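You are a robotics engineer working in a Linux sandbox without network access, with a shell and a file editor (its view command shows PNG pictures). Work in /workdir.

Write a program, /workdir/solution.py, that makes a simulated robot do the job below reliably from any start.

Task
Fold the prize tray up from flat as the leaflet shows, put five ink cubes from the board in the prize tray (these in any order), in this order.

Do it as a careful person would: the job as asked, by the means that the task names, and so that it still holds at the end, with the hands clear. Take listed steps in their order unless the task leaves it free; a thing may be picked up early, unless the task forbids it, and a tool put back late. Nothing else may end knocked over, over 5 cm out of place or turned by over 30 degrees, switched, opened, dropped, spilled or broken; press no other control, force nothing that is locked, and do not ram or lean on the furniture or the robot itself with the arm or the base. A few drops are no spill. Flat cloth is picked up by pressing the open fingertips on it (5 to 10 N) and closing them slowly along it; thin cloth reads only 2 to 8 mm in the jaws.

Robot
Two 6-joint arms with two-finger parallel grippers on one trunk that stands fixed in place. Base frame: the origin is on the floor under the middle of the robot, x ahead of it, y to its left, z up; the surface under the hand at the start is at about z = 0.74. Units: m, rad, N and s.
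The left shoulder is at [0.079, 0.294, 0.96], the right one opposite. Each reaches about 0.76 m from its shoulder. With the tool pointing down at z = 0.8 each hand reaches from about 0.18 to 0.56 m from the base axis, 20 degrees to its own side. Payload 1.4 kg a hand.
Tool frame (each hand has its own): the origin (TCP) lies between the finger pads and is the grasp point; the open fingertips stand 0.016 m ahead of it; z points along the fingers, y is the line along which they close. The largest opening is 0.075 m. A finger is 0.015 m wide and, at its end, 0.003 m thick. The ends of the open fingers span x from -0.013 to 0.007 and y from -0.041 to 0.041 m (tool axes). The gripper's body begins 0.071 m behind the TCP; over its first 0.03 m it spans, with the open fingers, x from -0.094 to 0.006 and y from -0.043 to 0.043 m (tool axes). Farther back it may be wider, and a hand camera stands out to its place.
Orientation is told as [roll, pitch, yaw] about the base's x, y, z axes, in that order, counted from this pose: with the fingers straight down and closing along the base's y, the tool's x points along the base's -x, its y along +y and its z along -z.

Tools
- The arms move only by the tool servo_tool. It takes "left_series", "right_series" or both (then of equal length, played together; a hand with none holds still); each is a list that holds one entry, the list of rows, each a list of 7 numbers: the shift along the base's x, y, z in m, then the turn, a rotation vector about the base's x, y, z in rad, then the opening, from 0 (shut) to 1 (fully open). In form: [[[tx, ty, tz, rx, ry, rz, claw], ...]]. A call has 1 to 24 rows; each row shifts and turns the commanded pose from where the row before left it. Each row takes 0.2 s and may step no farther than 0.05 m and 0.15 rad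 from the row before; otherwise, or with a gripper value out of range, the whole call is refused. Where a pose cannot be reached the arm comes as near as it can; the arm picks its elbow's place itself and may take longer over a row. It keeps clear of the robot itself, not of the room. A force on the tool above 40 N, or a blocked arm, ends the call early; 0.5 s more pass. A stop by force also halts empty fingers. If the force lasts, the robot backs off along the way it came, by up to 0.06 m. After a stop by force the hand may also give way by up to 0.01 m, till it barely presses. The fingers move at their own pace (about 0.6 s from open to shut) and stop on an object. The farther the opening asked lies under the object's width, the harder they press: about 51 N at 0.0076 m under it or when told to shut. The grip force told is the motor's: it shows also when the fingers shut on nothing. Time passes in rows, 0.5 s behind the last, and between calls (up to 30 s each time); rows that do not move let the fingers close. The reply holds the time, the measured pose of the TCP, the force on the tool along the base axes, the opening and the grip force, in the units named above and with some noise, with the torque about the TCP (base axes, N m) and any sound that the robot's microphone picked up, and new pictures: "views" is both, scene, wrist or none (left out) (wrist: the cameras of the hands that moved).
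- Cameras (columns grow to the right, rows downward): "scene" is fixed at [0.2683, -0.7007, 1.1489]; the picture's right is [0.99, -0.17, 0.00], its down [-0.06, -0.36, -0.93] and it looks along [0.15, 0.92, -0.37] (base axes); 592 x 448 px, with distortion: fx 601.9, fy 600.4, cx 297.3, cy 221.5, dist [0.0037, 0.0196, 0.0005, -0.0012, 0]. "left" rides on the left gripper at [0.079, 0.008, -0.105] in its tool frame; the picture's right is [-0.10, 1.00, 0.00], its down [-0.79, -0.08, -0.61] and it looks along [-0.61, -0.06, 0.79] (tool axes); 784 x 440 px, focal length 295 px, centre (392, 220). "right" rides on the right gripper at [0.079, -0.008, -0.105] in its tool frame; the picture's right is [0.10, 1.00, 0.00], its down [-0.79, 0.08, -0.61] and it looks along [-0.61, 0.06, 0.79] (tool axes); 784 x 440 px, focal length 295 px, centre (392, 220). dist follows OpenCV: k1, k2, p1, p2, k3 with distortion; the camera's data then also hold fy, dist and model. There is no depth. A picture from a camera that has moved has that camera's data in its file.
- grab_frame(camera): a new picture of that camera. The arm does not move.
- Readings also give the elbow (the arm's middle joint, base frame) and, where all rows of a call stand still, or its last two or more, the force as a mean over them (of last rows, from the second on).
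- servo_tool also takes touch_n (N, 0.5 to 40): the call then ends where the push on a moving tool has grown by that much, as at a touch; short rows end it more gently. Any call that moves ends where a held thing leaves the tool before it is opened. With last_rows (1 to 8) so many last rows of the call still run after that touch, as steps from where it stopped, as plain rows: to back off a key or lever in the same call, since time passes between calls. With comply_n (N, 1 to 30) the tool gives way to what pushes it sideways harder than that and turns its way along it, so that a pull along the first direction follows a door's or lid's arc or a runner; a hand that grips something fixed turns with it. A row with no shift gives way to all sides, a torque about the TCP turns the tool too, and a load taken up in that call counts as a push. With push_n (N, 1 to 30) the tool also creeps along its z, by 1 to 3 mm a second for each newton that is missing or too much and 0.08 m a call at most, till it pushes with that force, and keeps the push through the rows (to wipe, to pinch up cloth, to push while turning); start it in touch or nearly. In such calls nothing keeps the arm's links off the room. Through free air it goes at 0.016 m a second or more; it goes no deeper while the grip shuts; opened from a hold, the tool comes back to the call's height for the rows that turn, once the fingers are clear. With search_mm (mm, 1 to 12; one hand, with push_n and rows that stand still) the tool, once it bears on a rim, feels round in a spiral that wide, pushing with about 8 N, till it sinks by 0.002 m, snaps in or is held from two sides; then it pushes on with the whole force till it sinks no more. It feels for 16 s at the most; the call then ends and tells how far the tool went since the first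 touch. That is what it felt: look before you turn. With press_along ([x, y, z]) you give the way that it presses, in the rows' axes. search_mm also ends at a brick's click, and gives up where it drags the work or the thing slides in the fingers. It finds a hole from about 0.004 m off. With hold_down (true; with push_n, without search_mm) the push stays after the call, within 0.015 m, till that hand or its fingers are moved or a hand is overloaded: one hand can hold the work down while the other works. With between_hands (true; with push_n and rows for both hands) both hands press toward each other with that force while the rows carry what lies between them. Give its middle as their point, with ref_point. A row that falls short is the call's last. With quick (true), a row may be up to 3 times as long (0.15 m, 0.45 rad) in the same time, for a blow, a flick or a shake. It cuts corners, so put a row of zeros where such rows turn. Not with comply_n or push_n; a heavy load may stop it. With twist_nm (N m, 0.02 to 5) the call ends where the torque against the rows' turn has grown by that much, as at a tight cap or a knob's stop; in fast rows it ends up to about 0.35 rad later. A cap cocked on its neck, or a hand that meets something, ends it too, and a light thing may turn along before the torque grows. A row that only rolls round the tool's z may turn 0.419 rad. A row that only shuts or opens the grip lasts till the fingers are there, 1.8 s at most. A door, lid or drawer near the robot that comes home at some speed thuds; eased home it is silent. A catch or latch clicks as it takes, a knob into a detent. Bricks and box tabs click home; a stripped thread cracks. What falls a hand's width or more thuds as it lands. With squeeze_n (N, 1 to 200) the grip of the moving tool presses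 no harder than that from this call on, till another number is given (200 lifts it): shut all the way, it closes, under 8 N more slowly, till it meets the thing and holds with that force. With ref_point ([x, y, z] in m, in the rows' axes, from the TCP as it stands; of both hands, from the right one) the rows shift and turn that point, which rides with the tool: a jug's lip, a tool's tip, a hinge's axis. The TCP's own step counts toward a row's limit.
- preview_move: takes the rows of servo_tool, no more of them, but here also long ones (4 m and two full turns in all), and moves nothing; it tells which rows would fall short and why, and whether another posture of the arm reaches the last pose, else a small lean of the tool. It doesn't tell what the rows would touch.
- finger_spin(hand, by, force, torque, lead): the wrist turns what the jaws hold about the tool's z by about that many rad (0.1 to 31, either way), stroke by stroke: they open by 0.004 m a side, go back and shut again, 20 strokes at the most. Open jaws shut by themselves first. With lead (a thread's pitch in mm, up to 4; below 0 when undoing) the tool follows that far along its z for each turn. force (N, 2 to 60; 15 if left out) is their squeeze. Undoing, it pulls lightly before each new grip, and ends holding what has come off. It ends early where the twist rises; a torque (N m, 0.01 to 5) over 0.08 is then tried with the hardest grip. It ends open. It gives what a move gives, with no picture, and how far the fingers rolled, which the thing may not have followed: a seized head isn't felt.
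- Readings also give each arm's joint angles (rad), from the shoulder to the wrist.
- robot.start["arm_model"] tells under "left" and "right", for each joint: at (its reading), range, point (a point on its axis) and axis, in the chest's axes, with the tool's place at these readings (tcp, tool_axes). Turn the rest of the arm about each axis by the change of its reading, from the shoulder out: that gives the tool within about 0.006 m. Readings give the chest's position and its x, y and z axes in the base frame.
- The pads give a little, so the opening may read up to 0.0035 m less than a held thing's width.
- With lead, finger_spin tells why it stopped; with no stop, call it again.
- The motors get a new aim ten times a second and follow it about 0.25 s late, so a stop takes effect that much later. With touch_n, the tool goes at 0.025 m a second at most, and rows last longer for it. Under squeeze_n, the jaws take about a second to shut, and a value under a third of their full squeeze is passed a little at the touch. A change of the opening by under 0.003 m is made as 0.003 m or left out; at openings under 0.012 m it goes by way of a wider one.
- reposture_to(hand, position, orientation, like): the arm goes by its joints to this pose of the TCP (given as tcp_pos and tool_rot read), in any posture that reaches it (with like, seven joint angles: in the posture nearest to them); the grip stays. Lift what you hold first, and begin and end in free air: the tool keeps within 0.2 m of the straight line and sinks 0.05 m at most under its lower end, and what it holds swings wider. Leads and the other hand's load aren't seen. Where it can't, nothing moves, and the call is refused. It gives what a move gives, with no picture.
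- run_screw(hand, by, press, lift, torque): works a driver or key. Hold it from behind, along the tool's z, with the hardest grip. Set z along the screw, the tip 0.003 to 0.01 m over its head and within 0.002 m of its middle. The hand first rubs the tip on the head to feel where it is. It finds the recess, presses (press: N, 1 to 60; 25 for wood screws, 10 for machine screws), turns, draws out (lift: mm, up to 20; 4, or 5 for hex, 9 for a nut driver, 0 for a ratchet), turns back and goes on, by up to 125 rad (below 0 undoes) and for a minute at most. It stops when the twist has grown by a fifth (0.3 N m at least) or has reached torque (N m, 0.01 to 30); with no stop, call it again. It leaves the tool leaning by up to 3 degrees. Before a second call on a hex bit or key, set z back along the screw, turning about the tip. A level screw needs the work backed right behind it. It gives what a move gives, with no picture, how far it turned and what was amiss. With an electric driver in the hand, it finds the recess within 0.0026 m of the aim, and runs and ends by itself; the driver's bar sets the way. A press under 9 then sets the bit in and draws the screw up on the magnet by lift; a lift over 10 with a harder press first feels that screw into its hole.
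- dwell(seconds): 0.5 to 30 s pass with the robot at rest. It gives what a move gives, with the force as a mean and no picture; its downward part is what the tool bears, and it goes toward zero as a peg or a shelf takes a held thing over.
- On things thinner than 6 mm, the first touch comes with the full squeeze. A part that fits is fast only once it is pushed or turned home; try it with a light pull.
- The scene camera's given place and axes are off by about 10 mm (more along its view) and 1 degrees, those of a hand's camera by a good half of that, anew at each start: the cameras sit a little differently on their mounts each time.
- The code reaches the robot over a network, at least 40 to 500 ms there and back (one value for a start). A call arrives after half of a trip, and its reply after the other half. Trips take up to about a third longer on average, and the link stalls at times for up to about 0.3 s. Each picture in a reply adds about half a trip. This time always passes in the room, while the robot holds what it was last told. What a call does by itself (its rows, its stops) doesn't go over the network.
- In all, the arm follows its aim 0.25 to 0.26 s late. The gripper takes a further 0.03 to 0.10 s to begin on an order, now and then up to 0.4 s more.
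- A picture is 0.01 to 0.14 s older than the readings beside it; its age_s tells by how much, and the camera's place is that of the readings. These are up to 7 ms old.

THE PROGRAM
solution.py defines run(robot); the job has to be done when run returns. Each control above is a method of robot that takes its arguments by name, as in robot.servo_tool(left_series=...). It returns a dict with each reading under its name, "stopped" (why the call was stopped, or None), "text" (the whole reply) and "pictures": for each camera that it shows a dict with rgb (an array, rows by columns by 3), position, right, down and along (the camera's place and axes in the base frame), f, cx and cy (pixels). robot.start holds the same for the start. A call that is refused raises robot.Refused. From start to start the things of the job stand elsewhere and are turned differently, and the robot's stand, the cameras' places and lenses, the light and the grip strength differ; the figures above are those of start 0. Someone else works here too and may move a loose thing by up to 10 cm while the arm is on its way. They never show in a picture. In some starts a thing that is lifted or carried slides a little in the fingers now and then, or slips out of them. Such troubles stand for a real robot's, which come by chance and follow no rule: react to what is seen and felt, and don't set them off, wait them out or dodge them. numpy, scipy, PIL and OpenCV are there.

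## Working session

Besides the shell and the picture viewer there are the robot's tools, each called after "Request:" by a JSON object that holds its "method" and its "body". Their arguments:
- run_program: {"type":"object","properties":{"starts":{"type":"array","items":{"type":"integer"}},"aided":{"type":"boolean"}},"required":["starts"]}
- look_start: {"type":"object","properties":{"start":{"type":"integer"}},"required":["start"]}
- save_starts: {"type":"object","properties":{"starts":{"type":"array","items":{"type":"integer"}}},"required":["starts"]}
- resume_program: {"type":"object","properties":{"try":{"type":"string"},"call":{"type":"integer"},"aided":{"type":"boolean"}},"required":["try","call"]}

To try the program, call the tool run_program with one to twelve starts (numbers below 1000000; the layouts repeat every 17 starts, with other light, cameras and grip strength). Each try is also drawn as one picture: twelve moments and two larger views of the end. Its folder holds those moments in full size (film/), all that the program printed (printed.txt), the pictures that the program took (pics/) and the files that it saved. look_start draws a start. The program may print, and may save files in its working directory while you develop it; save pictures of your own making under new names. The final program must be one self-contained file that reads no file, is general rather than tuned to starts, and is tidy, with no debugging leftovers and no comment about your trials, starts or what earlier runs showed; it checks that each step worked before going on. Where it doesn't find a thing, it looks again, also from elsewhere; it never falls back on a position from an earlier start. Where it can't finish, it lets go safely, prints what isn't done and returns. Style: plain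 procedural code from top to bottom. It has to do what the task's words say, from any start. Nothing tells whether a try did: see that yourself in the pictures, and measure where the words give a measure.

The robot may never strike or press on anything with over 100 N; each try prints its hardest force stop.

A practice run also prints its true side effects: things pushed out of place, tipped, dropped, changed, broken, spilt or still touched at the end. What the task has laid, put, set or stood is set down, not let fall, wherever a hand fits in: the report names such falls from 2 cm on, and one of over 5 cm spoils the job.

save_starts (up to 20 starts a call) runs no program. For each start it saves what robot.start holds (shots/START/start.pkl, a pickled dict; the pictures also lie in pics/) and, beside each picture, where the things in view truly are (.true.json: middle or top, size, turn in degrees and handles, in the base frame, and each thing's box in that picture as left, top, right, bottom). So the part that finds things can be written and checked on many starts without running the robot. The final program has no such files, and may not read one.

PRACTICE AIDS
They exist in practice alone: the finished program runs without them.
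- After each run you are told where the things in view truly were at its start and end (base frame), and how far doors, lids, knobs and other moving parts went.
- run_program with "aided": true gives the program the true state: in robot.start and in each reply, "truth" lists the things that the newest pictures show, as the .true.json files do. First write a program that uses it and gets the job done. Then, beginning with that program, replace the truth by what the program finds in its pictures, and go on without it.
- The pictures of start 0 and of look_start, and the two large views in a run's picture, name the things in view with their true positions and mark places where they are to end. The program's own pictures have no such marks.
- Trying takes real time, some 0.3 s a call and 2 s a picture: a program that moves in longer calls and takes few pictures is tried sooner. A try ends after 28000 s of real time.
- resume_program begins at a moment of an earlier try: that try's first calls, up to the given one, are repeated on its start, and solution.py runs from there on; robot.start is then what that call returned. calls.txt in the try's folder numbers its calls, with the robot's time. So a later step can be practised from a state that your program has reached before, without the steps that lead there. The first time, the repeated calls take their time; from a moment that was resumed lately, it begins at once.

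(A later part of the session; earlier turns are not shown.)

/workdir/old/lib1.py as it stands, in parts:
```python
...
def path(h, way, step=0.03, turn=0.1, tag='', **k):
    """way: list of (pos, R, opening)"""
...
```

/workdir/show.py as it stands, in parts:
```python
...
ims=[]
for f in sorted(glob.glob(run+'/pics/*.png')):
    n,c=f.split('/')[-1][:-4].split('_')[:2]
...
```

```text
truly, at the end (base frame, m): prize tray middle [0.387, 0.103, 0.741], turned 91.0 degrees; ink cube middle [0.41, 0.153, 0.752], turned 162.0 degrees; prize tray inside top [0.383, 0.103, 0.742], turned 91.0 degrees; ink cube middle [0.364, 0.145, 0.752], turned 91.0 degrees; ink cube middle [0.414, 0.102, 0.752], turned 91.0 degrees; ink cube middle [0.363, 0.101, 0.752], turned 90.0 degrees; ink cube middle [0.411, 0.052, 0.752], turned 91.0 degrees; leaf-stamped t-shirt middle [0.498, -0.456, 0.77], its own corners (two of the hem, then the upper outer ends) [[0.517, -0.408, 0.742], [0.512, -0.473, 0.741], [0.515, -0.54, 0.741], [0.459, -0.394, 0.741]], the middle of its top edge [0.487, -0.509, 0.767], 21% lying open; prize tray right wall top middle [0.386, 0.197, 0.785], turned to 88.4 degrees (shut 90.0, open 0.0); prize tray right back ear middle [0.35, 0.196, 0.762], turned to 89.6 degrees (shut 90.0, open 0.0); board middle [0.428, -0.244, 0.745], turned 104.0 degrees; prize tray right outer wall middle [0.386, 0.199, 0.763], turned to 89.4 degrees (shut 90.0, open 0.0); prize tray right inner wall middle [0.386, 0.194, 0.764], turned to 91.8 degrees (shut 90.0, open 0.0); prize tray right front ear middle [0.422, 0.197, 0.761], turned to 89.6 degrees (shut 90.0, open 0.0); prize tray back wall middle [0.324, 0.102, 0.763], turned to 89.4 degrees (shut 90.0, open 0.0);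 prize tray front wall middle [0.451, 0.104, 0.763], turned to 90.4 degrees (shut 90.0, open 0.0)
truly, parts that move: prize tray right front ear turns from 90 (shut) to 0 (open) degrees: 0 at the start, -6.9 to 147.1 on the way, 89.6 at the end; prize tray front wall turns from 90 (shut) to 0 (open) degrees: 0 at the start, 0 to 140.8 on the way, 90.4 at the end; prize tray right outer wall turns from 90 (shut) to 0 (open) degrees: 0 at the start, -0.3 to 90.5 on the way, 89.4 at the end; prize tray right wall top turns from 90 (shut) to 0 (open) degrees: 0 at the start, -1.4 to 116.3 on the way, 88.4 at the end; prize tray right inner wall turns from 90 (shut) to 0 (open) degrees: 0 at the start, -1.3 to 107.3 on the way, 91.8 at the end; prize tray left front ear turns from 90 (shut) to 0 (open) degrees: 0 at the start, -6.9 to 152.3 on the way, 89.6 at the end; prize tray right back ear turns from 90 (shut) to 0 (open) degrees: 0 at the start, -17.4 to 155.2 on the way, 89.6 at the end; prize tray back wall turns from 90 (shut) to 0 (open) degrees: 0 at the start, 0 to 145.3 on the way, 89.4 at the end
The tray is folded and latched, and the five ink cubes are in it.

start 118: the program ran to its end; ended at 1277 s after 611 calls; force stops 0; side effects: none; picture: runs/082_start118/film.png
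truly, at the start (base frame, m): prize tray middle [0.427, 0.168, 0.741], turned -28.0 degrees; ink cube middle [0.418, -0.197, 0.76], turned -97.0 degrees; prize tray inside top [0.428, 0.171, 0.742], turned -28.0 degrees; ink cube middle [0.43, -0.12, 0.76], turned -103.0 degrees; ink cube middle [0.503, -0.171, 0.76], turned -95.0 degrees; ink cube middle [0.339, -0.185, 0.76], turned -104.0 degrees; ink cube middle [0.351, -0.108, 0.76], turned -96.0 degrees; board middle [0.424, -0.159, 0.745], turned -99.0 degrees; prize tray left front ear middle [0.28, 0.151, 0.741], turned to 0.0 degrees (shut 90.0, open 0.0); prize tray front wall middle [0.386, 0.092, 0.741], turned to 0.0 degrees (shut 90.0, open 0.0); prize tray left outer wall middle [0.322, 0.223, 0.741], turned to 0.0 degrees (shut 90.0, open 0.0); prize tray left wall top middle [0.301, 0.235, 0.741], turned to 0.0 degrees (shut 90.0, open 0.0); prize tray left inner wall middle [0.28, 0.246, 0.741], turned to 0.0 degrees (shut 90.0, open 0.0); prize tray left back ear middle [0.359, 0.299, 0.741], turned to 0.0 degrees (shut 90.0, open 0.0); prize tray back wall middle [0.467, 0.243, 0.741], turned to -0.0 degrees (shut 90.0, open 0.0); prize tray right front ear middle [0.494, 0.037, 0.741], turned to 0.0 degrees (shut 90.0, open 0.0)
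truly, at the end (base frame, m): prize tray middle [0.393, 0.145, 0.741], turned 91.0 degrees; ink cube middle [0.414, 0.19, 0.752], turned -179.0 degrees; prize tray inside top [0.389, 0.145, 0.742], turned 91.0 degrees; ink cube middle [0.364, 0.188, 0.752], turned -89.0 degrees; ink cube middle [0.415, 0.143, 0.752], turned 179.0 degrees; ink cube middle [0.368, 0.147, 0.752], turned 1.0 degrees; ink cube middle [0.418, 0.096, 0.752], turned -88.0 degrees; prize tray right wall top middle [0.392, 0.239, 0.785], turned to 87.0 degrees (shut 90.0, open 0.0); prize tray right back ear middle [0.356, 0.238, 0.762], turned to 89.5 degrees (shut 90.0, open 0.0); leaf-stamped t-shirt middle [0.498, -0.406, 0.77], its own corners (two of the hem, then the upper outer ends) [[0.517, -0.358, 0.742], [0.512, -0.423, 0.741], [0.515, -0.49, 0.741], [0.459, -0.344, 0.741]], the middle of its top edge [0.487, -0.459, 0.767], 21% lying open; prize tray right outer wall middle [0.392, 0.241, 0.763], turned to 89.4 degrees (shut 90.0, open 0.0); prize tray right inner wall middle [0.392, 0.236, 0.764], turned to 92.0 degrees (shut 90.0, open 0.0); prize tray right front ear middle [0.428, 0.239, 0.761], turned to 89.6 degrees (shut 90.0, open 0.0); prize tray back wall middle [0.33, 0.144, 0.763], turned to 89.4 degrees (shut 90.0, open 0.0); board middle [0.424, -0.159, 0.745], turned -99.0 degrees; prize tray front wall middle [0.457, 0.146, 0.763], turned to 90.6 degrees (shut 90.0, open 0.0)
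truly, parts that move: prize tray left front ear turns from 90 (shut) to 0 (open) degrees: 0 at the start, -19.1 to 151.5 on the way, 89.6 at the end; prize tray front wall turns from 90 (shut) to 0 (open) degrees: 0 at the start, 0 to 145.8 on the way, 90.6 at the end; prize tray left outer wall turns from 90 (shut) to 0 (open) degrees: 0 at the start, -0.3 to 90.6 on the way, 89.4 at the end; prize tray left wall top turns from 90 (shut) to 0 (open) degrees: 0 at the start, -1.3 to 109.7 on the way, 91.3 at the end; prize tray left inner wall turns from 90 (shut) to 0 (open) degrees: 0 at the start, 0 to 105.3 on the way, 87.8 at the end; prize tray left back ear turns from 90 (shut) to 0 (open) degrees: 0 at the start, -19.1 to 149.1 on the way, 89.5 at the end; prize tray back wall turns from 90 (shut) to 0 (open) degrees: -0 at the start, -0 to 145.8 on the way, 89.4 at the end; prize tray right front ear turns from 90 (shut) to 0 (open) degrees: 0 at the start, -19.1 to 147.5 on the way, 89.6 at the end
The tray is folded and latched, and the five ink cubes are in it.

start 122: the program ran to its end; ended at 2532 s after 1075 calls; force stops 5, the hardest at 40 N; side effects: none; picture: runs/082_start122/film.png
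truly, at the start (base frame, m): prize tray middle [0.371, 0.154, 0.741], turned 85.0 degrees; ink cube middle [0.402, -0.154, 0.76], turned 73.0 degrees; prize tray inside top [0.367, 0.154, 0.742], turned 85.0 degrees; ink cube middle [0.308, -0.213, 0.76], turned 74.0 degrees; ink cube middle [0.324, -0.137, 0.76], turned 80.0 degrees; ink cube middle [0.238, -0.158, 0.76], turned 82.0 degrees; ink cube middle [0.386, -0.23, 0.76], turned 81.0 degrees; leaf-stamped t-shirt middle [0.398, -0.406, 0.77], its own corners (two of the hem, then the upper outer ends) [[0.417, -0.358, 0.742], [0.412, -0.423, 0.741], [0.415, -0.49, 0.741], [0.359, -0.344, 0.741]], the middle of its top edge [0.387, -0.459, 0.767], 21% lying open; prize tray back wall middle [0.286, 0.162, 0.741], turned to 0.0 degrees (shut 90.0, open 0.0); prize tray left back ear middle [0.276, 0.041, 0.741], turned to 0.0 degrees (shut 90.0, open 0.0); prize tray left outer wall middle [0.36, 0.036, 0.741], turned to 0.0 degrees (shut 90.0, open 0.0); prize tray left wall top middle [0.358, 0.012, 0.741], turned to 0.0 degrees (shut 90.0, open 0.0); board middle [0.316, -0.175, 0.745], turned 78.0 degrees; prize tray left inner wall middle [0.356, -0.012, 0.741], turned to 0.0 degrees (shut 90.0, open 0.0); prize tray front wall middle [0.456, 0.146, 0.741], turned to 0.0 degrees (shut 90.0, open 0.0); prize tray left front ear middle [0.443, 0.026, 0.741], turned to 0.0 degrees (shut 90.0, open 0.0)
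truly, at the end (base frame, m): prize tray middle [0.378, 0.142, 0.741], turned -88.0 degrees; ink cube middle [0.397, 0.188, 0.752], turned 91.0 degrees; ink cube middle [0.349, 0.191, 0.758], turned 92.0 degrees; ink cube middle [0.401, 0.147, 0.752], turned 165.0 degrees; ink cube middle [0.353, 0.164, 0.752], turned 92.0 degrees; ink cube middle [0.404, 0.095, 0.752], turned 3.0 degrees; leaf-stamped t-shirt middle [0.398, -0.406, 0.77], its own corners (two of the hem, then the upper outer ends) [[0.417, -0.358, 0.742], [0.412, -0.423, 0.741], [0.415, -0.49, 0.741], [0.359, -0.344, 0.741]], the middle of its top edge [0.387, -0.459, 0.767], 21% lying open; prize tray left wall top middle [0.375, 0.236, 0.785], turned to 88.3 degrees (shut 90.0, open 0.0); prize tray left outer wall middle [0.375, 0.238, 0.763], turned to 89.4 degrees (shut 90.0, open 0.0); board middle [0.316, -0.175, 0.745], turned 78.0 degrees; prize tray front wall middle [0.314, 0.14, 0.763], turned to 89.4 degrees (shut 90.0, open 0.0); prize tray back wall middle [0.441, 0.144, 0.763], turned to 89.4 degrees (shut 90.0, open 0.0); folded yellow t-shirt middle [0.35, -0.715, 0.771], turned -89.0 degrees; folded yellow t-shirt middle [0.36, -0.711, 0.75], turned -91.0 degrees; prize tray right wall top middle [0.381, 0.049, 0.785], turned to 87.1 degrees (shut 90.0, open 0.0); prize tray right inner wall middle [0.381, 0.052, 0.764], turned to 91.9 degrees (shut 90.0, open 0.0)
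truly, parts that move: prize tray back wall turns from 90 (shut) to 0 (open) degrees: 0 at the start, 0 to 140.9 on the way, 89.4 at the end; prize tray left back ear turns from 90 (shut) to 0 (open) degrees: 0 at the start, -7.5 to 143.1 on the way, 89.6 at the end; prize tray left outer wall turns from 90 (shut) to 0 (open) degrees: 0 at the start, -0.2 to 90.4 on the way, 89.4 at the end; prize tray left wall top turns from 90 (shut) to 0 (open) degrees: 0 at the start, -0.1 to 133.7 on the way, 88.3 at the end; prize tray left inner wall turns from 90 (shut) to 0 (open) degrees: 0 at the start, -10.9 to 131.9 on the way, 91.9 at the end; prize tray front wall turns from 90 (shut) to 0 (open) degrees: 0 at the start, 0 to 150.5 on the way, 89.4 at the end; prize tray left front ear turns from 90 (shut) to 0 (open) degrees: 0 at the start, -29.9 to 155.8 on the way, 89.6 at the end; prize tray right back ear turns from 90 (shut) to 0 (open) degrees: 0 at the start, -7.5 to 151.4 on the way, 89.5 at the end
Trying again, as only 4 ink cubes are seen in the tray.
Trying again, as only 4 ink cubes are seen in the tray.
Trying again, as only 4 ink cubes are seen in the tray.
Trying again, as only 4 ink cubes are seen in the tray.
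Trying again, as only 4 ink cubes are seen in the tray.
Trying again, as only 4 ink cubes are seen in the tray.
Trying again, as only 4 ink cubes are seen in the tray.
The tray is folded, but not all of the ink cubes are in it: only 4 ink cubes are seen in the tray.

start 123: the program ran to its end; ended at 1517 s after 758 calls; force stops 1, the hardest at 40 N; side effects: none; picture: runs/082_start123/film.png
truly, at the start (base frame, m): prize tray middle [0.336, 0.088, 0.741], turned -87.0 degrees; ink cube middle [0.404, -0.165, 0.76], turned -91.0 degrees; prize tray inside top [0.34, 0.088, 0.742], turned -87.0 degrees; ink cube middle [0.486, -0.2, 0.76], turned -83.0 degrees; ink cube middle [0.324, -0.169, 0.76], turned -84.0 degrees; ink cube middle [0.328, -0.247, 0.76], turned -92.0 degrees; ink cube middle [0.408, -0.243, 0.76], turned -85.0 degrees; board middle [0.406, -0.204, 0.745], turned -87.0 degrees; prize tray front wall middle [0.25, 0.083, 0.741], turned to 0.0 degrees (shut 90.0, open 0.0); prize tray right front ear middle [0.259, -0.038, 0.741], turned to 0.0 degrees (shut 90.0, open 0.0); prize tray right outer wall middle [0.343, -0.03, 0.741], turned to 0.0 degrees (shut 90.0, open 0.0); prize tray right wall top middle [0.344, -0.054, 0.741], turned to 0.0 degrees (shut 90.0, open 0.0); prize tray right inner wall middle [0.345, -0.078, 0.741], turned to 0.0 degrees (shut 90.0, open 0.0); prize tray back wall middle [0.421, 0.093, 0.741], turned to 0.0 degrees (shut 90.0, open 0.0); prize tray left front ear middle [0.245, 0.204, 0.741], turned to 0.0 degrees (shut 90.0, open 0.0); prize tray right back ear middle [0.427, -0.028, 0.741], turned to 0.0 degrees (shut 90.0, open 0.0)
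truly, at the end (base frame, m): prize tray middle [0.382, 0.097, 0.741], turned 91.0 degrees; ink cube middle [0.4, 0.142, 0.752], turned -88.0 degrees; prize tray inside top [0.378, 0.097, 0.742], turned 91.0 degrees; ink cube middle [0.36, 0.141, 0.752], turned -88.0 degrees; ink cube middle [0.408, 0.097, 0.752], turned -88.0 degrees; ink cube middle [0.36, 0.094, 0.752], turned -87.0 degrees; ink cube middle [0.409, 0.048, 0.752], turned -89.0 degrees; leaf-stamped t-shirt middle [0.448, -0.456, 0.77], its own corners (two of the hem, then the upper outer ends) [[0.467, -0.408, 0.742], [0.462, -0.473, 0.741], [0.465, -0.54, 0.741], [0.409, -0.394, 0.741]], the middle of its top edge [0.437, -0.509, 0.767], 21% lying open; prize tray right wall top middle [0.38, 0.191, 0.785], turned to 88.8 degrees (shut 90.0, open 0.0); prize tray right outer wall middle [0.38, 0.193, 0.763], turned to 89.4 degrees (shut 90.0, open 0.0); prize tray right inner wall middle [0.38, 0.189, 0.764], turned to 91.5 degrees (shut 90.0, open 0.0); board middle [0.406, -0.204, 0.745], turned -87.0 degrees; prize tray back wall middle [0.318, 0.096, 0.763], turned to 89.4 degrees (shut 90.0, open 0.0); prize tray front wall middle [0.445, 0.099, 0.763], turned to 90.6 degrees (shut 90.0, open 0.0); folded yellow t-shirt middle [0.4, -0.765, 0.771], turned -89.0 degrees; folded yellow t-shirt middle [0.41, -0.761, 0.75], turned -91.0 degrees
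truly, parts that move: prize tray front wall turns from 90 (shut) to 0 (open) degrees: 0 at the start, 0 to 139.7 on the way, 90.6 at the end; prize tray right front ear turns from 90 (shut) to 0 (open) degrees: 0 at the start, -4.8 to 150.7 on the way, 89.6 at the end; prize tray right outer wall turns from 90 (shut) to 0 (open) degrees: 0 at the start, -0.2 to 90.3 on the way, 89.4 at the end; prize tray right wall top turns from 90 (shut) to 0 (open) degrees: 0 at the start, -4.2 to 140.4 on the way, 88.8 at the end; prize tray right inner wall turns from 90 (shut) to 0 (open) degrees: 0 at the start, -25.7 to 124.1 on the way, 91.5 at the end; prize tray back wall turns from 90 (shut) to 0 (open) degrees: 0 at the start, 0 to 146.9 on the way, 89.4 at the end; prize tray left front ear turns from 90 (shut) to 0 (open) degrees: 0 at the start, -4.8 to 148.6 on the way, 89.6 at the end; prize tray right back ear turns from 90 (shut) to 0 (open) degrees: 0 at the start, -21.9 to 156.6 on the way, 89.6 at the end
The tray is folded and latched, and the five ink cubes are in it.

start 125: the program ran to its end; ended at 1324 s after 596 calls; force stops 0; side effects: none; picture: runs/082_start125/film.png
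truly, at the start (base frame, m): prize tray middle [0.453, 0.238, 0.741], turned -83.0 degrees; ink cube middle [0.393, -0.052, 0.76], turned -89.0 degrees; prize tray inside top [0.457, 0.238, 0.742], turned -83.0 degrees; ink cube middle [0.474, -0.014, 0.76], turned -87.0 degrees; ink cube middle [0.313, -0.051, 0.76], turned -96.0 degrees; ink cube middle [0.394, 0.026, 0.76], turned -95.0 degrees; ink cube middle [0.314, 0.027, 0.76], turned -88.0 degrees; folded yellow t-shirt middle [0.4, -0.565, 0.771], turned -89.0 degrees; prize tray front wall middle [0.368, 0.228, 0.741], turned to 0.0 degrees (shut 90.0, open 0.0); prize tray left front ear middle [0.355, 0.348, 0.741], turned to 0.0 degrees (shut 90.0, open 0.0); folded yellow t-shirt middle [0.41, -0.561, 0.75], turned -91.0 degrees; prize tray left outer wall middle [0.439, 0.355, 0.741], turned to 0.0 degrees (shut 90.0, open 0.0); prize tray left wall top middle [0.436, 0.379, 0.741], turned to 0.0 degrees (shut 90.0, open 0.0); prize tray left inner wall middle [0.434, 0.403, 0.741], turned to 0.0 degrees (shut 90.0, open 0.0); prize tray right front ear middle [0.384, 0.108, 0.741], turned to 0.0 degrees (shut 90.0, open 0.0); leaf-stamped t-shirt middle [0.448, -0.256, 0.77], its own corners (two of the hem, then the upper outer ends) [[0.467, -0.208, 0.742], [0.462, -0.273, 0.741], [0.465, -0.34, 0.741], [0.409, -0.194, 0.741]], the middle of its top edge [0.437, -0.309, 0.767], 21% lying open
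truly, at the end (base frame, m): prize tray middle [0.385, 0.272, 0.741], turned 89.0 degrees; ink cube middle [0.41, 0.321, 0.752], turned -180.0 degrees; prize tray inside top [0.381, 0.272, 0.742], turned 89.0 degrees; ink cube middle [0.363, 0.318, 0.752], turned -91.0 degrees; ink cube middle [0.409, 0.271, 0.752], turned 179.0 degrees; ink cube middle [0.356, 0.271, 0.752], turned 179.0 degrees; ink cube middle [0.409, 0.226, 0.752], turned -178.0 degrees; prize tray right wall top middle [0.386, 0.366, 0.785], turned to 86.1 degrees (shut 90.0, open 0.0); prize tray right back ear middle [0.351, 0.366, 0.762], turned to 89.6 degrees (shut 90.0, open 0.0); prize tray right outer wall middle [0.386, 0.368, 0.763], turned to 89.4 degrees (shut 90.0, open 0.0); prize tray right inner wall middle [0.386, 0.363, 0.764], turned to 93.0 degrees (shut 90.0, open 0.0); prize tray back wall middle [0.322, 0.273, 0.763], turned to 90.0 degrees (shut 90.0, open 0.0); folded yellow t-shirt middle [0.4, -0.565, 0.771], turned -89.0 degrees; prize tray front wall middle [0.449, 0.272, 0.763], turned to 90.5 degrees (shut 90.0, open 0.0); folded yellow t-shirt middle [0.41, -0.561, 0.75], turned -91.0 degrees; leaf-stamped t-shirt middle [0.448, -0.256, 0.77], its own corners (two of the hem, then the upper outer ends) [[0.467, -0.208, 0.742], [0.462, -0.273, 0.741], [0.465, -0.34, 0.741], [0.409, -0.194, 0.741]], the middle of its top edge [0.437, -0.309, 0.767], 21% lying open
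truly, parts that move: prize tray front wall turns from 90 (shut) to 0 (open) degrees: 0 at the start, 0 to 139.7 on the way, 90.5 at the end; prize tray left front ear turns from 90 (shut) to 0 (open) degrees: 0 at the start, -5 to 149.3 on the way, 89.6 at the end; prize tray left outer wall turns from 90 (shut) to 0 (open) degrees: 0 at the start, -0.3 to 89.9 on the way, 89.4 at the end; prize tray left wall top turns from 90 (shut) to 0 (open) degrees: 0 at the start, -1 to 105.7 on the way, 88.6 at the end; prize tray left inner wall turns from 90 (shut) to 0 (open) degrees: 0 at the start, -0.9 to 109.1 on the way, 90.5 at the end; prize tray right front ear turns from 90 (shut) to 0 (open) degrees: 0 at the start, -5 to 143.9 on the way, 89.6 at the end; prize tray back wall turns from 90 (shut) to 0 (open) degrees: 0 at the start, 0 to 146.8 on the way, 90 at the end; prize tray right outer wall turns from 90 (shut) to 0 (open) degrees: -0 at the start, -0.4 to 90.5 on the way, 89.4 at the end
The tray is folded and latched, and the five ink cubes are in it.

start 126: the program ran to its end; ended at 1738 s after 731 calls; force stops 4, the hardest at 40 N; side effects: none; picture: runs/082_start126/film.png
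truly, at the start (base frame, m): prize tray middle [0.531, 0.178, 0.741], turned -90.0 degrees; ink cube middle [0.51, -0.1, 0.76], turned -91.0 degrees; prize tray inside top [0.535, 0.178, 0.742], turned -90.0 degrees; ink cube middle [0.514, -0.023, 0.76], turned -97.0 degrees; ink cube middle [0.43, -0.097, 0.76], turned -98.0 degrees; ink cube middle [0.434, -0.019, 0.76], turned -90.0 degrees; ink cube middle [0.592, -0.065, 0.76], turned -89.0 degrees; prize tray front wall middle [0.445, 0.178, 0.741], turned to 0.0 degrees (shut 90.0, open 0.0); prize tray right front ear middle [0.447, 0.057, 0.741], turned to 0.0 degrees (shut 90.0, open 0.0); prize tray left front ear middle [0.447, 0.299, 0.741], turned to 0.0 degrees (shut 90.0, open 0.0); prize tray right outer wall middle [0.531, 0.06, 0.741], turned to -0.0 degrees (shut 90.0, open 0.0); prize tray left outer wall middle [0.531, 0.296, 0.741], turned to 0.0 degrees (shut 90.0, open 0.0); prize tray right wall top middle [0.531, 0.036, 0.741], turned to -0.0 degrees (shut 90.0, open 0.0); prize tray left wall top middle [0.531, 0.32, 0.741], turned to 0.0 degrees (shut 90.0, open 0.0); prize tray right inner wall middle [0.531, 0.012, 0.741], turned to -0.0 degrees (shut 90.0, open 0.0); prize tray left inner wall middle [0.531, 0.344, 0.741], turned to 0.0 degrees (shut 90.0, open 0.0)
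truly, at the end (base frame, m): prize tray middle [0.376, 0.134, 0.741], turned 92.0 degrees; ink cube middle [0.398, 0.18, 0.752], turned -179.0 degrees; prize tray inside top [0.372, 0.134, 0.742], turned 92.0 degrees; ink cube middle [0.347, 0.176, 0.752], turned -178.0 degrees; ink cube middle [0.401, 0.136, 0.752], turned -88.0 degrees; ink cube middle [0.358, 0.131, 0.752], turned -88.0 degrees; ink cube middle [0.402, 0.084, 0.752], turned -88.0 degrees; prize tray right wall top middle [0.373, 0.227, 0.785], turned to 86.2 degrees (shut 90.0, open 0.0); prize tray right back ear middle [0.338, 0.226, 0.761], turned to 89.6 degrees (shut 90.0, open 0.0); prize tray right outer wall middle [0.373, 0.23, 0.763], turned to 89.4 degrees (shut 90.0, open 0.0); prize tray right inner wall middle [0.373, 0.225, 0.764], turned to 92.9 degrees (shut 90.0, open 0.0); prize tray right front ear middle [0.409, 0.228, 0.761], turned to 89.6 degrees (shut 90.0, open 0.0); leaf-stamped t-shirt middle [0.548, -0.306, 0.77], its own corners (two of the hem, then the upper outer ends) [[0.567, -0.257, 0.742], [0.562, -0.323, 0.741], [0.565, -0.39, 0.741], [0.509, -0.243, 0.741]], the middle of its top edge [0.537, -0.359, 0.766], 21% lying open; prize tray back wall middle [0.313, 0.132, 0.763], turned to 90.3 degrees (shut 90.0, open 0.0); folded yellow t-shirt middle [0.5, -0.614, 0.771], turned -89.0 degrees; prize tray front wall middle [0.439, 0.135, 0.763], turned to 90.6 degrees (shut 90.0, open 0.0)
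truly, parts that move: prize tray front wall turns from 90 (shut) to 0 (open) degrees: 0 at the start, 0 to 139.8 on the way, 90.6 at the end; prize tray right front ear turns from 90 (shut) to 0 (open) degrees: 0 at the start, -5.2 to 150.2 on the way, 89.6 at the end; prize tray left front ear turns from 90 (shut) to 0 (open) degrees: 0 at the start, -5.2 to 150.3 on the way, 89.6 at the end; prize tray right outer wall turns from 90 (shut) to 0 (open) degrees: -0 at the start, -0.3 to 90.4 on the way, 89.4 at the end; prize tray left outer wall turns from 90 (shut) to 0 (open) degrees: 0 at the start, -0.3 to 90.7 on the way, 89.4 at the end; prize tray right wall top turns from 90 (shut) to 0 (open) degrees: -0 at the start, -0.3 to 116.9 on the way, 86.2 at the end; prize tray left wall top turns from 90 (shut) to 0 (open) degrees: 0 at the start, -0.1 to 120.3 on the way, 92.1 at the end; prize tray right inner wall turns from 90 (shut) to 0 (open) degrees: -0 at the start, -0.3 to 114.2 on the way, 92.9 at the end
The tray is folded and latched, and the five ink cubes are in it.

start 128: the program ran to its end; ended at 1416 s after 612 calls; force stops 1, the hardest at 40 N; side effects: none; picture: runs/082_start128/film.png
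truly, at the start (base frame, m): prize tray middle [0.386, 0.108, 0.741], turned -119.0 degrees; ink cube middle [0.306, -0.131, 0.76], turned 102.0 degrees; prize tray inside top [0.39, 0.106, 0.742], turned -119.0 degrees; ink cube middle [0.38, -0.082, 0.76], turned 100.0 degrees; ink cube middle [0.39, -0.159, 0.76], turned 94.0 degrees; ink cube middle [0.47, -0.148, 0.76], turned 101.0 degrees; ink cube middle [0.459, -0.071, 0.76], turned 93.0 degrees; prize tray front wall middle [0.311, 0.15, 0.741], turned to 0.0 degrees (shut 90.0, open 0.0); prize tray right outer wall middle [0.328, 0.005, 0.741], turned to 0.0 degrees (shut 90.0, open 0.0); prize tray right front ear middle [0.253, 0.044, 0.741], turned to 0.0 degrees (shut 90.0, open 0.0); prize tray right wall top middle [0.316, -0.016, 0.741], turned to 0.0 degrees (shut 90.0, open 0.0); prize tray right inner wall middle [0.305, -0.037, 0.741], turned to 0.0 degrees (shut 90.0, open 0.0); prize tray back wall middle [0.461, 0.066, 0.741], turned to 0.0 degrees (shut 90.0, open 0.0); prize tray right back ear middle [0.4, -0.039, 0.741], turned to -0.0 degrees (shut 90.0, open 0.0); board middle [0.385, -0.12, 0.745], turned 98.0 degrees; prize tray left outer wall middle [0.444, 0.211, 0.741], turned to 0.0 degrees (shut 90.0, open 0.0)
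truly, at the end (base frame, m): prize tray middle [0.394, 0.183, 0.741], turned 92.0 degrees; ink cube middle [0.414, 0.23, 0.752], turned 2.0 degrees; prize tray inside top [0.39, 0.183, 0.742], turned 92.0 degrees; ink cube middle [0.367, 0.228, 0.752], turned 93.0 degrees; ink cube middle [0.415, 0.181, 0.752], turned 3.0 degrees; ink cube middle [0.368, 0.181, 0.752], turned 93.0 degrees; ink cube middle [0.423, 0.137, 0.752], turned 93.0 degrees; prize tray right wall top middle [0.39, 0.276, 0.785], turned to 86.3 degrees (shut 90.0, open 0.0); prize tray right back ear middle [0.354, 0.275, 0.762], turned to 89.6 degrees (shut 90.0, open 0.0); leaf-stamped t-shirt middle [0.448, -0.356, 0.77], its own corners (two of the hem, then the upper outer ends) [[0.467, -0.308, 0.742], [0.462, -0.373, 0.741], [0.465, -0.44, 0.741], [0.409, -0.294, 0.741]], the middle of its top edge [0.437, -0.409, 0.767], 21% lying open; prize tray right outer wall middle [0.39, 0.279, 0.763], turned to 89.4 degrees (shut 90.0, open 0.0); prize tray right inner wall middle [0.391, 0.274, 0.764], turned to 92.7 degrees (shut 90.0, open 0.0); prize tray back wall middle [0.331, 0.18, 0.763], turned to 89.4 degrees (shut 90.0, open 0.0); prize tray front wall middle [0.457, 0.185, 0.763], turned to 90.6 degrees (shut 90.0, open 0.0); folded yellow t-shirt middle [0.4, -0.665, 0.771], turned -89.0 degrees; folded yellow t-shirt middle [0.41, -0.66, 0.75], turned -91.0 degrees
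truly, parts that move: prize tray front wall turns from 90 (shut) to 0 (open) degrees: 0 at the start, 0 to 137.8 on the way, 90.6 at the end; prize tray right outer wall turns from 90 (shut) to 0 (open) degrees: 0 at the start, -0.2 to 90.5 on the way, 89.4 at the end; prize tray right front ear turns from 90 (shut) to 0 (open) degrees: 0 at the start, -1.9 to 152.4 on the way, 89.6 at the end; prize tray right wall top turns from 90 (shut) to 0 (open) degrees: 0 at the start, -0.4 to 105.5 on the way, 86.3 at the end; prize tray right inner wall turns from 90 (shut) to 0 (open) degrees: 0 at the start, -0.2 to 118.2 on the way, 92.7 at the end; prize tray back wall turns from 90 (shut) to 0 (open) degrees: 0 at the start, 0 to 142.7 on the way, 89.4 at the end; prize tray right back ear turns from 90 (shut) to 0 (open) degrees: -0 at the start, -11 to 155.8 on the way, 89.6 at the end; prize tray left outer wall turns from 90 (shut) to 0 (open) degrees: 0 at the start, -0.2 to 92.6 on the way, 89.4 at the end
The tray is folded and latched, and the five ink cubes are in it.
```

```bash
cd /workdir; cp final.py final_082.py; ls runs/082_start122/ runs/082_start122/film; ls runs/082_start122/pics | wc -l; tail -n 420 runs/082_start122/calls.txt | cut -c1-200 | head -150
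```

```text
runs/082_start122/:
calls.txt
film
film.png
pics
printed.txt
solution.py

runs/082_start122/film:
00_0s.png
01_65s.png
02_151s.png
03_238s.png
04_369s.png
05_567s.png
06_875s.png
07_1079s.png
08_1332s.png
09_1639s.png
10_2244s.png
11_2532s.png
824
656 1451.1 s servo_tool
657 1452.6 s servo_tool
658 1454.2 s servo_tool
659 1455.7 s servo_tool
660 1459.5 s servo_tool
661 1461.8 s servo_tool
662 1464.4 s servo_tool
663 1465.9 s dwell
664 1467.8 s servo_tool
665 1468.9 s servo_tool
666 1470.9 s servo_tool
667 1472.7 s servo_tool
668 1474.6 s servo_tool
669 1476.1 s servo_tool
670 1477.4 s servo_tool
671 1479.6 s servo_tool
672 1482.1 s servo_tool
673 1484.0 s servo_tool
674 1486.6 s servo_tool
675 1488.1 s dwell
676 1490.3 s servo_tool
677 1491.5 s servo_tool
678 1492.4 s servo_tool
679 1494.5 s servo_tool
680 1496.2 s servo_tool
681 1497.7 s servo_tool
682 1498.9 s servo_tool
683 1500.4 s servo_tool
684 1501.7 s servo_tool
685 1503.8 s servo_tool
686 1505.5 s servo_tool
687 1507.3 s servo_tool
688 1508.9 s servo_tool
689 1510.0 s servo_tool
690 1512.0 s servo_tool
691 1514.5 s servo_tool
692 1516.0 s dwell
693 1518.4 s servo_tool
694 1519.5 s servo_tool
695 1520.4 s servo_tool
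696 1522.5 s servo_tool
697 1524.1 s servo_tool
698 1525.6 s servo_tool
699 1526.7 s servo_tool
700 1528.2 s servo_tool
701 1529.6 s servo_tool
702 1531.6 s servo_tool
703 1533.3 s servo_tool
704 1535.2 s servo_tool
705 1536.7 s servo_tool
706 1537.8 s servo_tool
707 1539.7 s servo_tool
708 1542.3 s servo_tool
709 1543.8 s dwell
710 1545.8 s servo_tool
711 1549.0 s servo_tool
712 1550.3 s servo_tool
713 1551.2 s servo_tool
714 1554.0 s servo_tool
715 1556.3 s servo_tool
716 1559.9 s servo_tool
717 1561.8 s servo_tool
718 1564.3 s servo_tool
719 1565.8 s dwell
720 1568.0 s servo_tool
721 1569.4 s servo_tool
722 1570.3 s servo_tool
723 1573.1 s servo_tool
724 1575.5 s servo_tool
725 1577.2 s servo_tool
726 1579.4 s servo_tool
727 1580.9 s servo_tool
728 1585.1 s servo_tool
729 1587.4 s servo_tool
730 1590.0 s servo_tool
731 1591.5 s dwell
732 1593.1 s servo_tool
733 1594.2 s servo_tool
734 1595.4 s servo_tool
735 1598.0 s servo_tool
736 1599.9 s servo_tool
737 1601.9 s servo_tool
738 1603.5 s servo_tool
739 1605.0 s servo_tool
740 1607.2 s servo_tool
741 1610.2 s servo_tool
742 1612.1 s servo_tool
743 1614.7 s servo_tool
744 1616.2 s dwell
745 1618.4 s servo_tool
746 1619.5 s servo_tool
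747 1620.4 s servo_tool
748 1622.6 s servo_tool
749 1624.4 s servo_tool
750 1625.7 s servo_tool
751 1626.8 s servo_tool
752 1628.4 s servo_tool
753 1629.7 s servo_tool
754 1631.2 s servo_tool
755 1632.7 s servo_tool
756 1634.8 s servo_tool
757 1636.3 s servo_tool
758 1638.9 s servo_tool
759 1641.2 s servo_tool
760 1642.8 s servo_tool
761 1644.2 s servo_tool
762 1646.1 s servo_tool
763 1648.7 s servo_tool
764 1650.3 s dwell
765 1652.2 s servo_tool
766 1653.5 s servo_tool
767 1655.3 s servo_tool
768 1660.0 s servo_tool
769 1662.0 s servo_tool
770 1664.5 s servo_tool
771 1666.9 s servo_tool
772 1669.5 s servo_tool
773 1672.9 s servo_tool
774 1676.3 s servo_tool
775 1679.5 s servo_tool
776 1683.3 s servo_tool
777 1687.3 s servo_tool
778 1696.3 s servo_tool
779 1701.9 s servo_tool
780 1703.3 s servo_tool
781 1704.2 s servo_tool
782 1705.3 s servo_tool
783 1706.2 s servo_tool
784 1708.1 s servo_tool
785 1709.7 s servo_tool
786 1713.8 s servo_tool
787 1715.0 s servo_tool
788 1715.9 s servo_tool
789 1717.4 s servo_tool
790 1718.4 s servo_tool
791 1719.7 s servo_tool
792 1720.8 s servo_tool
793 1722.3 s servo_tool
794 1724.1 s servo_tool
795 1727.8 s servo_tool
796 1729.2 s servo_tool
797 1730.1 s servo_tool
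798 1731.2 s servo_tool
799 1732.2 s servo_tool
800 1734.2 s servo_tool
801 1735.7 s servo_tool
802 1739.5 s servo_tool
803 1740.6 s servo_tool
804 1741.5 s servo_tool
805 1743.1 s servo_tool
```

View /workdir/runs/082_start122/film.png

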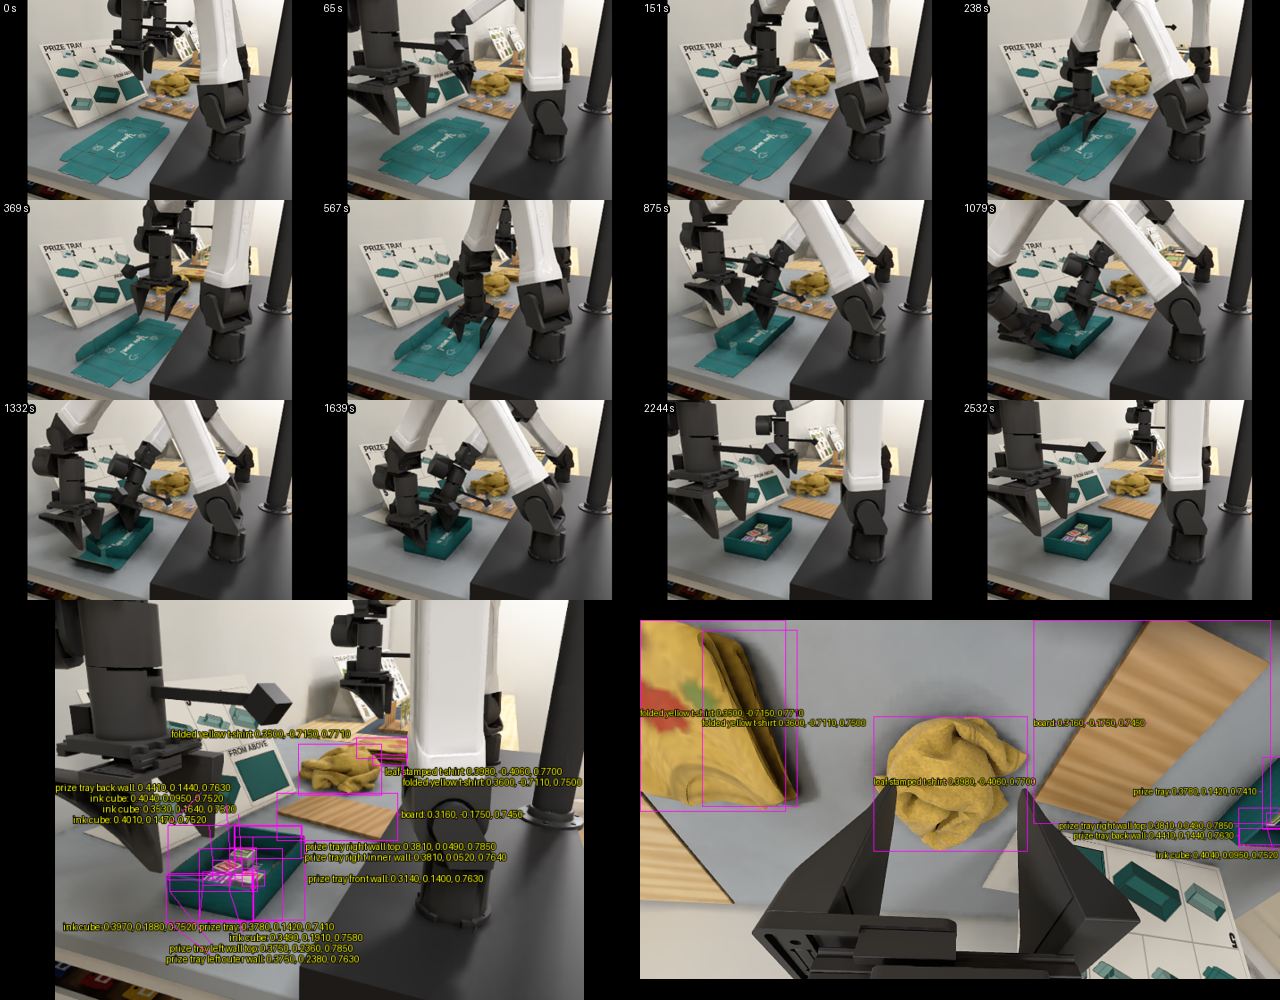

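```bash
cd /workdir && ls runs/082_start122/pics | grep png | tail -n 150 | tr '\n' ' '; sed -n 805,960p runs/082_start122/calls.txt | awk '{printf "%s:%s:%s ", $1,$2,substr($4,1,5)}'; cat t_lib.py | head -60
```

```text
444_left.png 455_left.png 456_left.png 458_left.png 465_left.png 466_left.png 468_left.png 476_left.png 477_left.png 479_left.png 486_left.png 487_left.png 489_left.png 496_left.png 497_left.png 499_left.png 508_left.png 509_left.png 521_left.png 522_left.png 543_left.png 544_left.png 550_left.png 551_left.png 552_left.png 560_left.png 561_left.png 563_right.png 566_left.png 567_left.png 575_left.png 576_left.png 584_left.png 585_left.png 587_left.png 594_left.png 595_left.png 597_left.png 604_left.png 605_left.png 607_left.png 614_left.png 616_left.png 618_left.png 625_left.png 626_left.png 628_left.png 635_left.png 636_left.png 638_left.png 645_left.png 646_left.png 648_left.png 658_left.png 659_left.png 671_left.png 672_left.png 689_left.png 691_left.png 708_left.png 709_left.png 712_left.png 722_left.png 723_left.png 735_left.png 736_left.png 752_left.png 753_left.png 769_left.png 770_left.png 772_left.png 780_left.png 781_left.png 783_left.png 792_left.png 793_left.png 805_left.png 806_left.png 826_left.png 827_left.png 833_left.png 834_left.png 835_left.png 836_left.png 838_right.png 839_right.png 840_right.png 841_right.png 843_left.png 850_left.png 859_left.png 867_left.png 877_right.png 884_right.png 893_right.png 894_right.png 896_right.png 899_left.png 900_left.png 901_left.png 902_left.png 904_right.png 905_right.png 906_right.png 908_right.png 910_left.png 911_left.png 913_left.png 914_left.png 916_left.png 918_left.png 925_left.png 935_right.png 941_right.png 950_left.png 951_left.png 952_left.png 954_left.png 956_right.png 957_right.png 958_right.png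 959_right.png 960_right.png 961_right.png 962_right.png 964_left.png 965_left.png 966_left.png 967_left.png 968_left.png 969_left.png 970_left.png 975_left.png 976_left.png 977_left.png 978_left.png 980_right.png 981_right.png 982_right.png 983_right.png 984_right.png 986_right.png 987_right.png 989_left.png 990_left.png 991_left.png 992_left.png 993_left.png 994_left.png 995_left.png 805:1743.1:servo 806:1744.1:servo 807:1745.4:servo 808:1746.5:servo 809:1748.1:servo 810:1749.8:servo 811:1754.1:servo 812:1756.8:servo 813:1758.2:servo 814:1759.1:servo 815:1760.2:servo 816:1761.2:servo 817:1763.2:servo 818:1764.7:servo 819:1768.7:servo 820:1769.9:servo 821:1771.0:servo 822:1772.5:servo 823:1773.4:servo 824:1774.8:servo 825:1776.0:servo 826:1778.3:servo 827:1780.1:servo 828:1784.3:servo 829:1786.6:servo 830:1788.6:servo 831:1790.8:servo 832:1792.7:servo 833:1796.3:servo 834:1799.7:servo 835:1802.2:servo 836:1804.6:servo 837:1807.4:servo 838:1810.9:servo 839:1814.1:servo 840:1817.5:servo 841:1821.2:servo 842:1825.2:servo 843:1830.5:servo 844:1835.9:servo 845:1838.3:servo 846:1840.3:servo 847:1842.5:servo 848:1845.0:servo 849:1846.8:servo 850:1849.0:servo 851:1850.8:servo 852:1852.9:servo 853:1854.3:servo 854:1855.2:servo 855:1856.3:servo 856:1857.2:servo 857:1859.2:servo 858:1860.5:servo 859:1864.6:servo 860:1866.1:servo 861:1867.0:servo 862:1869.0:servo 863:1870.0:servo 864:1871.3:servo 865:1872.4:servo 866:1874.0:servo 867:1875.7:servo 868:1879.8:servo 869:1883.8:servo 870:1885.2:servo 871:1886.5:servo 872:1887.4:servo 873:1889.3:servo 874:1890.9:servo 875:1895.9:servo 876:1897.0:servo 877:1898.5:servo 878:1899.6:servo 879:1900.9:servo 880:1902.0:servo 881:1904.0:servo 882:1905.7:servo 883:1910.7:servo 884:1914.1:servo 885:1916.6:servo 886:1919.1:servo 887:1922.1:servo 888:1925.8:servo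 889:1929.2:servo 890:1932.3:servo 891:1936.1:servo 892:1940.2:servo 893:1944.0:servo 894:1948.3:servo 895:1952.0:servo 896:1956.5:servo 897:1959.8:servo 898:1963.1:servo 899:1966.9:servo 900:1971.2:servo 901:1974.3:servo 902:1978.1:servo 903:1981.8:servo 904:1984.1:servo 905:1985.4:servo 906:1986.3:servo 907:1989.9:servo 908:1993.3:servo 909:1995.9:servo 910:1998.6:servo 911:2001.5:servo 912:2005.1:servo 913:2008.4:servo 914:2011.6:servo 915:2015.1:servo 916:2019.3:servo 917:2022.9:servo 918:2027.4:servo 919:2031.2:servo 920:2035.8:servo 921:2039.2:servo 922:2042.4:servo 923:2046.2:servo 924:2050.5:servo 925:2053.6:servo 926:2057.3:servo 927:2061.1:servo 928:2063.2:servo 929:2064.6:servo 930:2065.5:servo 931:2068.9:servo 932:2072.3:servo 933:2074.9:servo 934:2077.6:servo 935:2080.5:servo 936:2084.2:servo 937:2087.6:servo 938:2090.7:servo 939:2094.5:servo 940:2098.6:servo 941:2102.2:servo 942:2106.5:servo 943:2110.2:servo 944:2114.6:servo 945:2117.9:servo 946:2121.4:servo 947:2125.1:servo 948:2129.4:servo 949:2132.5:servo 950:2136.3:servo 951:2140.1:servo 952:2142.1:servo 953:2143.4:servo 954:2144.3:servo 955:2147.8:servo 956:2151.2:servo 957:2153.9:servo 958:2156.4:servo 959:2159.2:servo 960:2162.8:servo import pickle,glob,types,sys,os
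for f in 'a_base.py b_arm.py c_see.py d_fold.py e_cubes.py f_run.py dev.py'.split(): exec(compile(open(f).read(),f,'exec'))
def keep(*a): pass
def say(*a): print(*a)
def hands(s):
    r=types.SimpleNamespace(start=pickle.load(open(f'shots/{s}/start.pkl','rb')))
    return make_hand(r,'left'),make_hand(r,'right')
def load_view(d,n,frame=None):
    k=pickle.load(open(f'{d}/k/{n:04d}.pkl','rb')); h=k['hand']; h['frame']=frame or k['frame']
    h['reply']=dict(pictures={h['name']:dict(rgb=np.ascontiguousarray(cv2.imread(f'{d}/k/{n:04d}.jpg')[...,::-1]))})
    return take_view(h),k
def tile(ims,cols,name='v/a.png',size=1600):
    while len(ims)%cols: ims.append(ims[0]*0)
    im=np.vstack([np.hstack(ims[i:i+cols]) for i in range(0,len(ims),cols)])
    s=min(1,size/im.shape[1],size/im.shape[0]); cv2.imwrite(name,cv2.resize(im,None,fx=s,fy=s,interpolation=cv2.INTER_AREA))
```

```bash
cd /workdir && cat > sheet.py <<'EOF'
import sys,glob,cv2,numpy as np,os
d,a,b=sys.argv[1],int(sys.argv[2]),int(sys.argv[3]); cols=int(sys.argv[4]) if len(sys.argv)>4 else 4
fs=sorted((int(os.path.basename(f).split('_')[0]),f) for f in glob.glob(d+'/pics/*.png'))
ims=[]
for n,f in fs:
    if a<=n<=b:
        im=cv2.resize(cv2.imread(f),(784,440)); cv2.putText(im,os.path.basename(f),(10,40),0,1.3,(0,0,255),3); ims.append(im)
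while len(ims)%cols: ims.append(ims[0]*0)
im=np.vstack([np.hstack(ims[i:i+cols]) for i in range(0,len(ims),cols)])
s=min(1,1700/im.shape[1],1700/im.shape[0]); cv2.imwrite('v/a.png',cv2.resize(im,None,fx=s,fy=s,interpolation=cv2.INTER_AREA))
EOF
python3 sheet.py runs/082_start122 835 954 5; ls runs/082_start122/pics | grep png | sort -n | tail -n 60 | tr '\n' ' '; tail -n 3 runs/082_start122/calls.txt
```

```text
1064_left.png 1065_left.png 1066_left.png 1067_left.png 1068_left.png 1069_left.png 1074_left.png 1075_left.png 1076_left.png 1077_left.png 1079_right.png 1080_right.png 1081_right.png 1082_right.png 1083_right.png 1084_right.png 1085_right.png 1087_left.png 1088_left.png 1089_left.png 1090_left.png 1092_left.png 1093_left.png 1094_left.png 1099_left.png 1100_left.png 1101_left.png 1102_left.png 1104_right.png 1105_right.png 1106_right.png 1107_right.png 1108_right.png 1109_right.png 1110_right.png 1112_left.png 1113_left.png 1114_left.png 1115_left.png 1116_left.png 1117_left.png 1118_left.png 1123_left.png 1124_left.png 1125_left.png 1126_left.png 1128_right.png 1129_right.png 1130_right.png 1131_right.png 1132_right.png 1133_right.png 1135_right.png 1137_left.png 1138_left.png 1139_left.png 1140_left.png 1141_left.png 1142_left.png 1143_left.png 1073 2527.5 s servo_tool
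1074 2528.4 s servo_tool
1075 2532.0 s servo_tool
```

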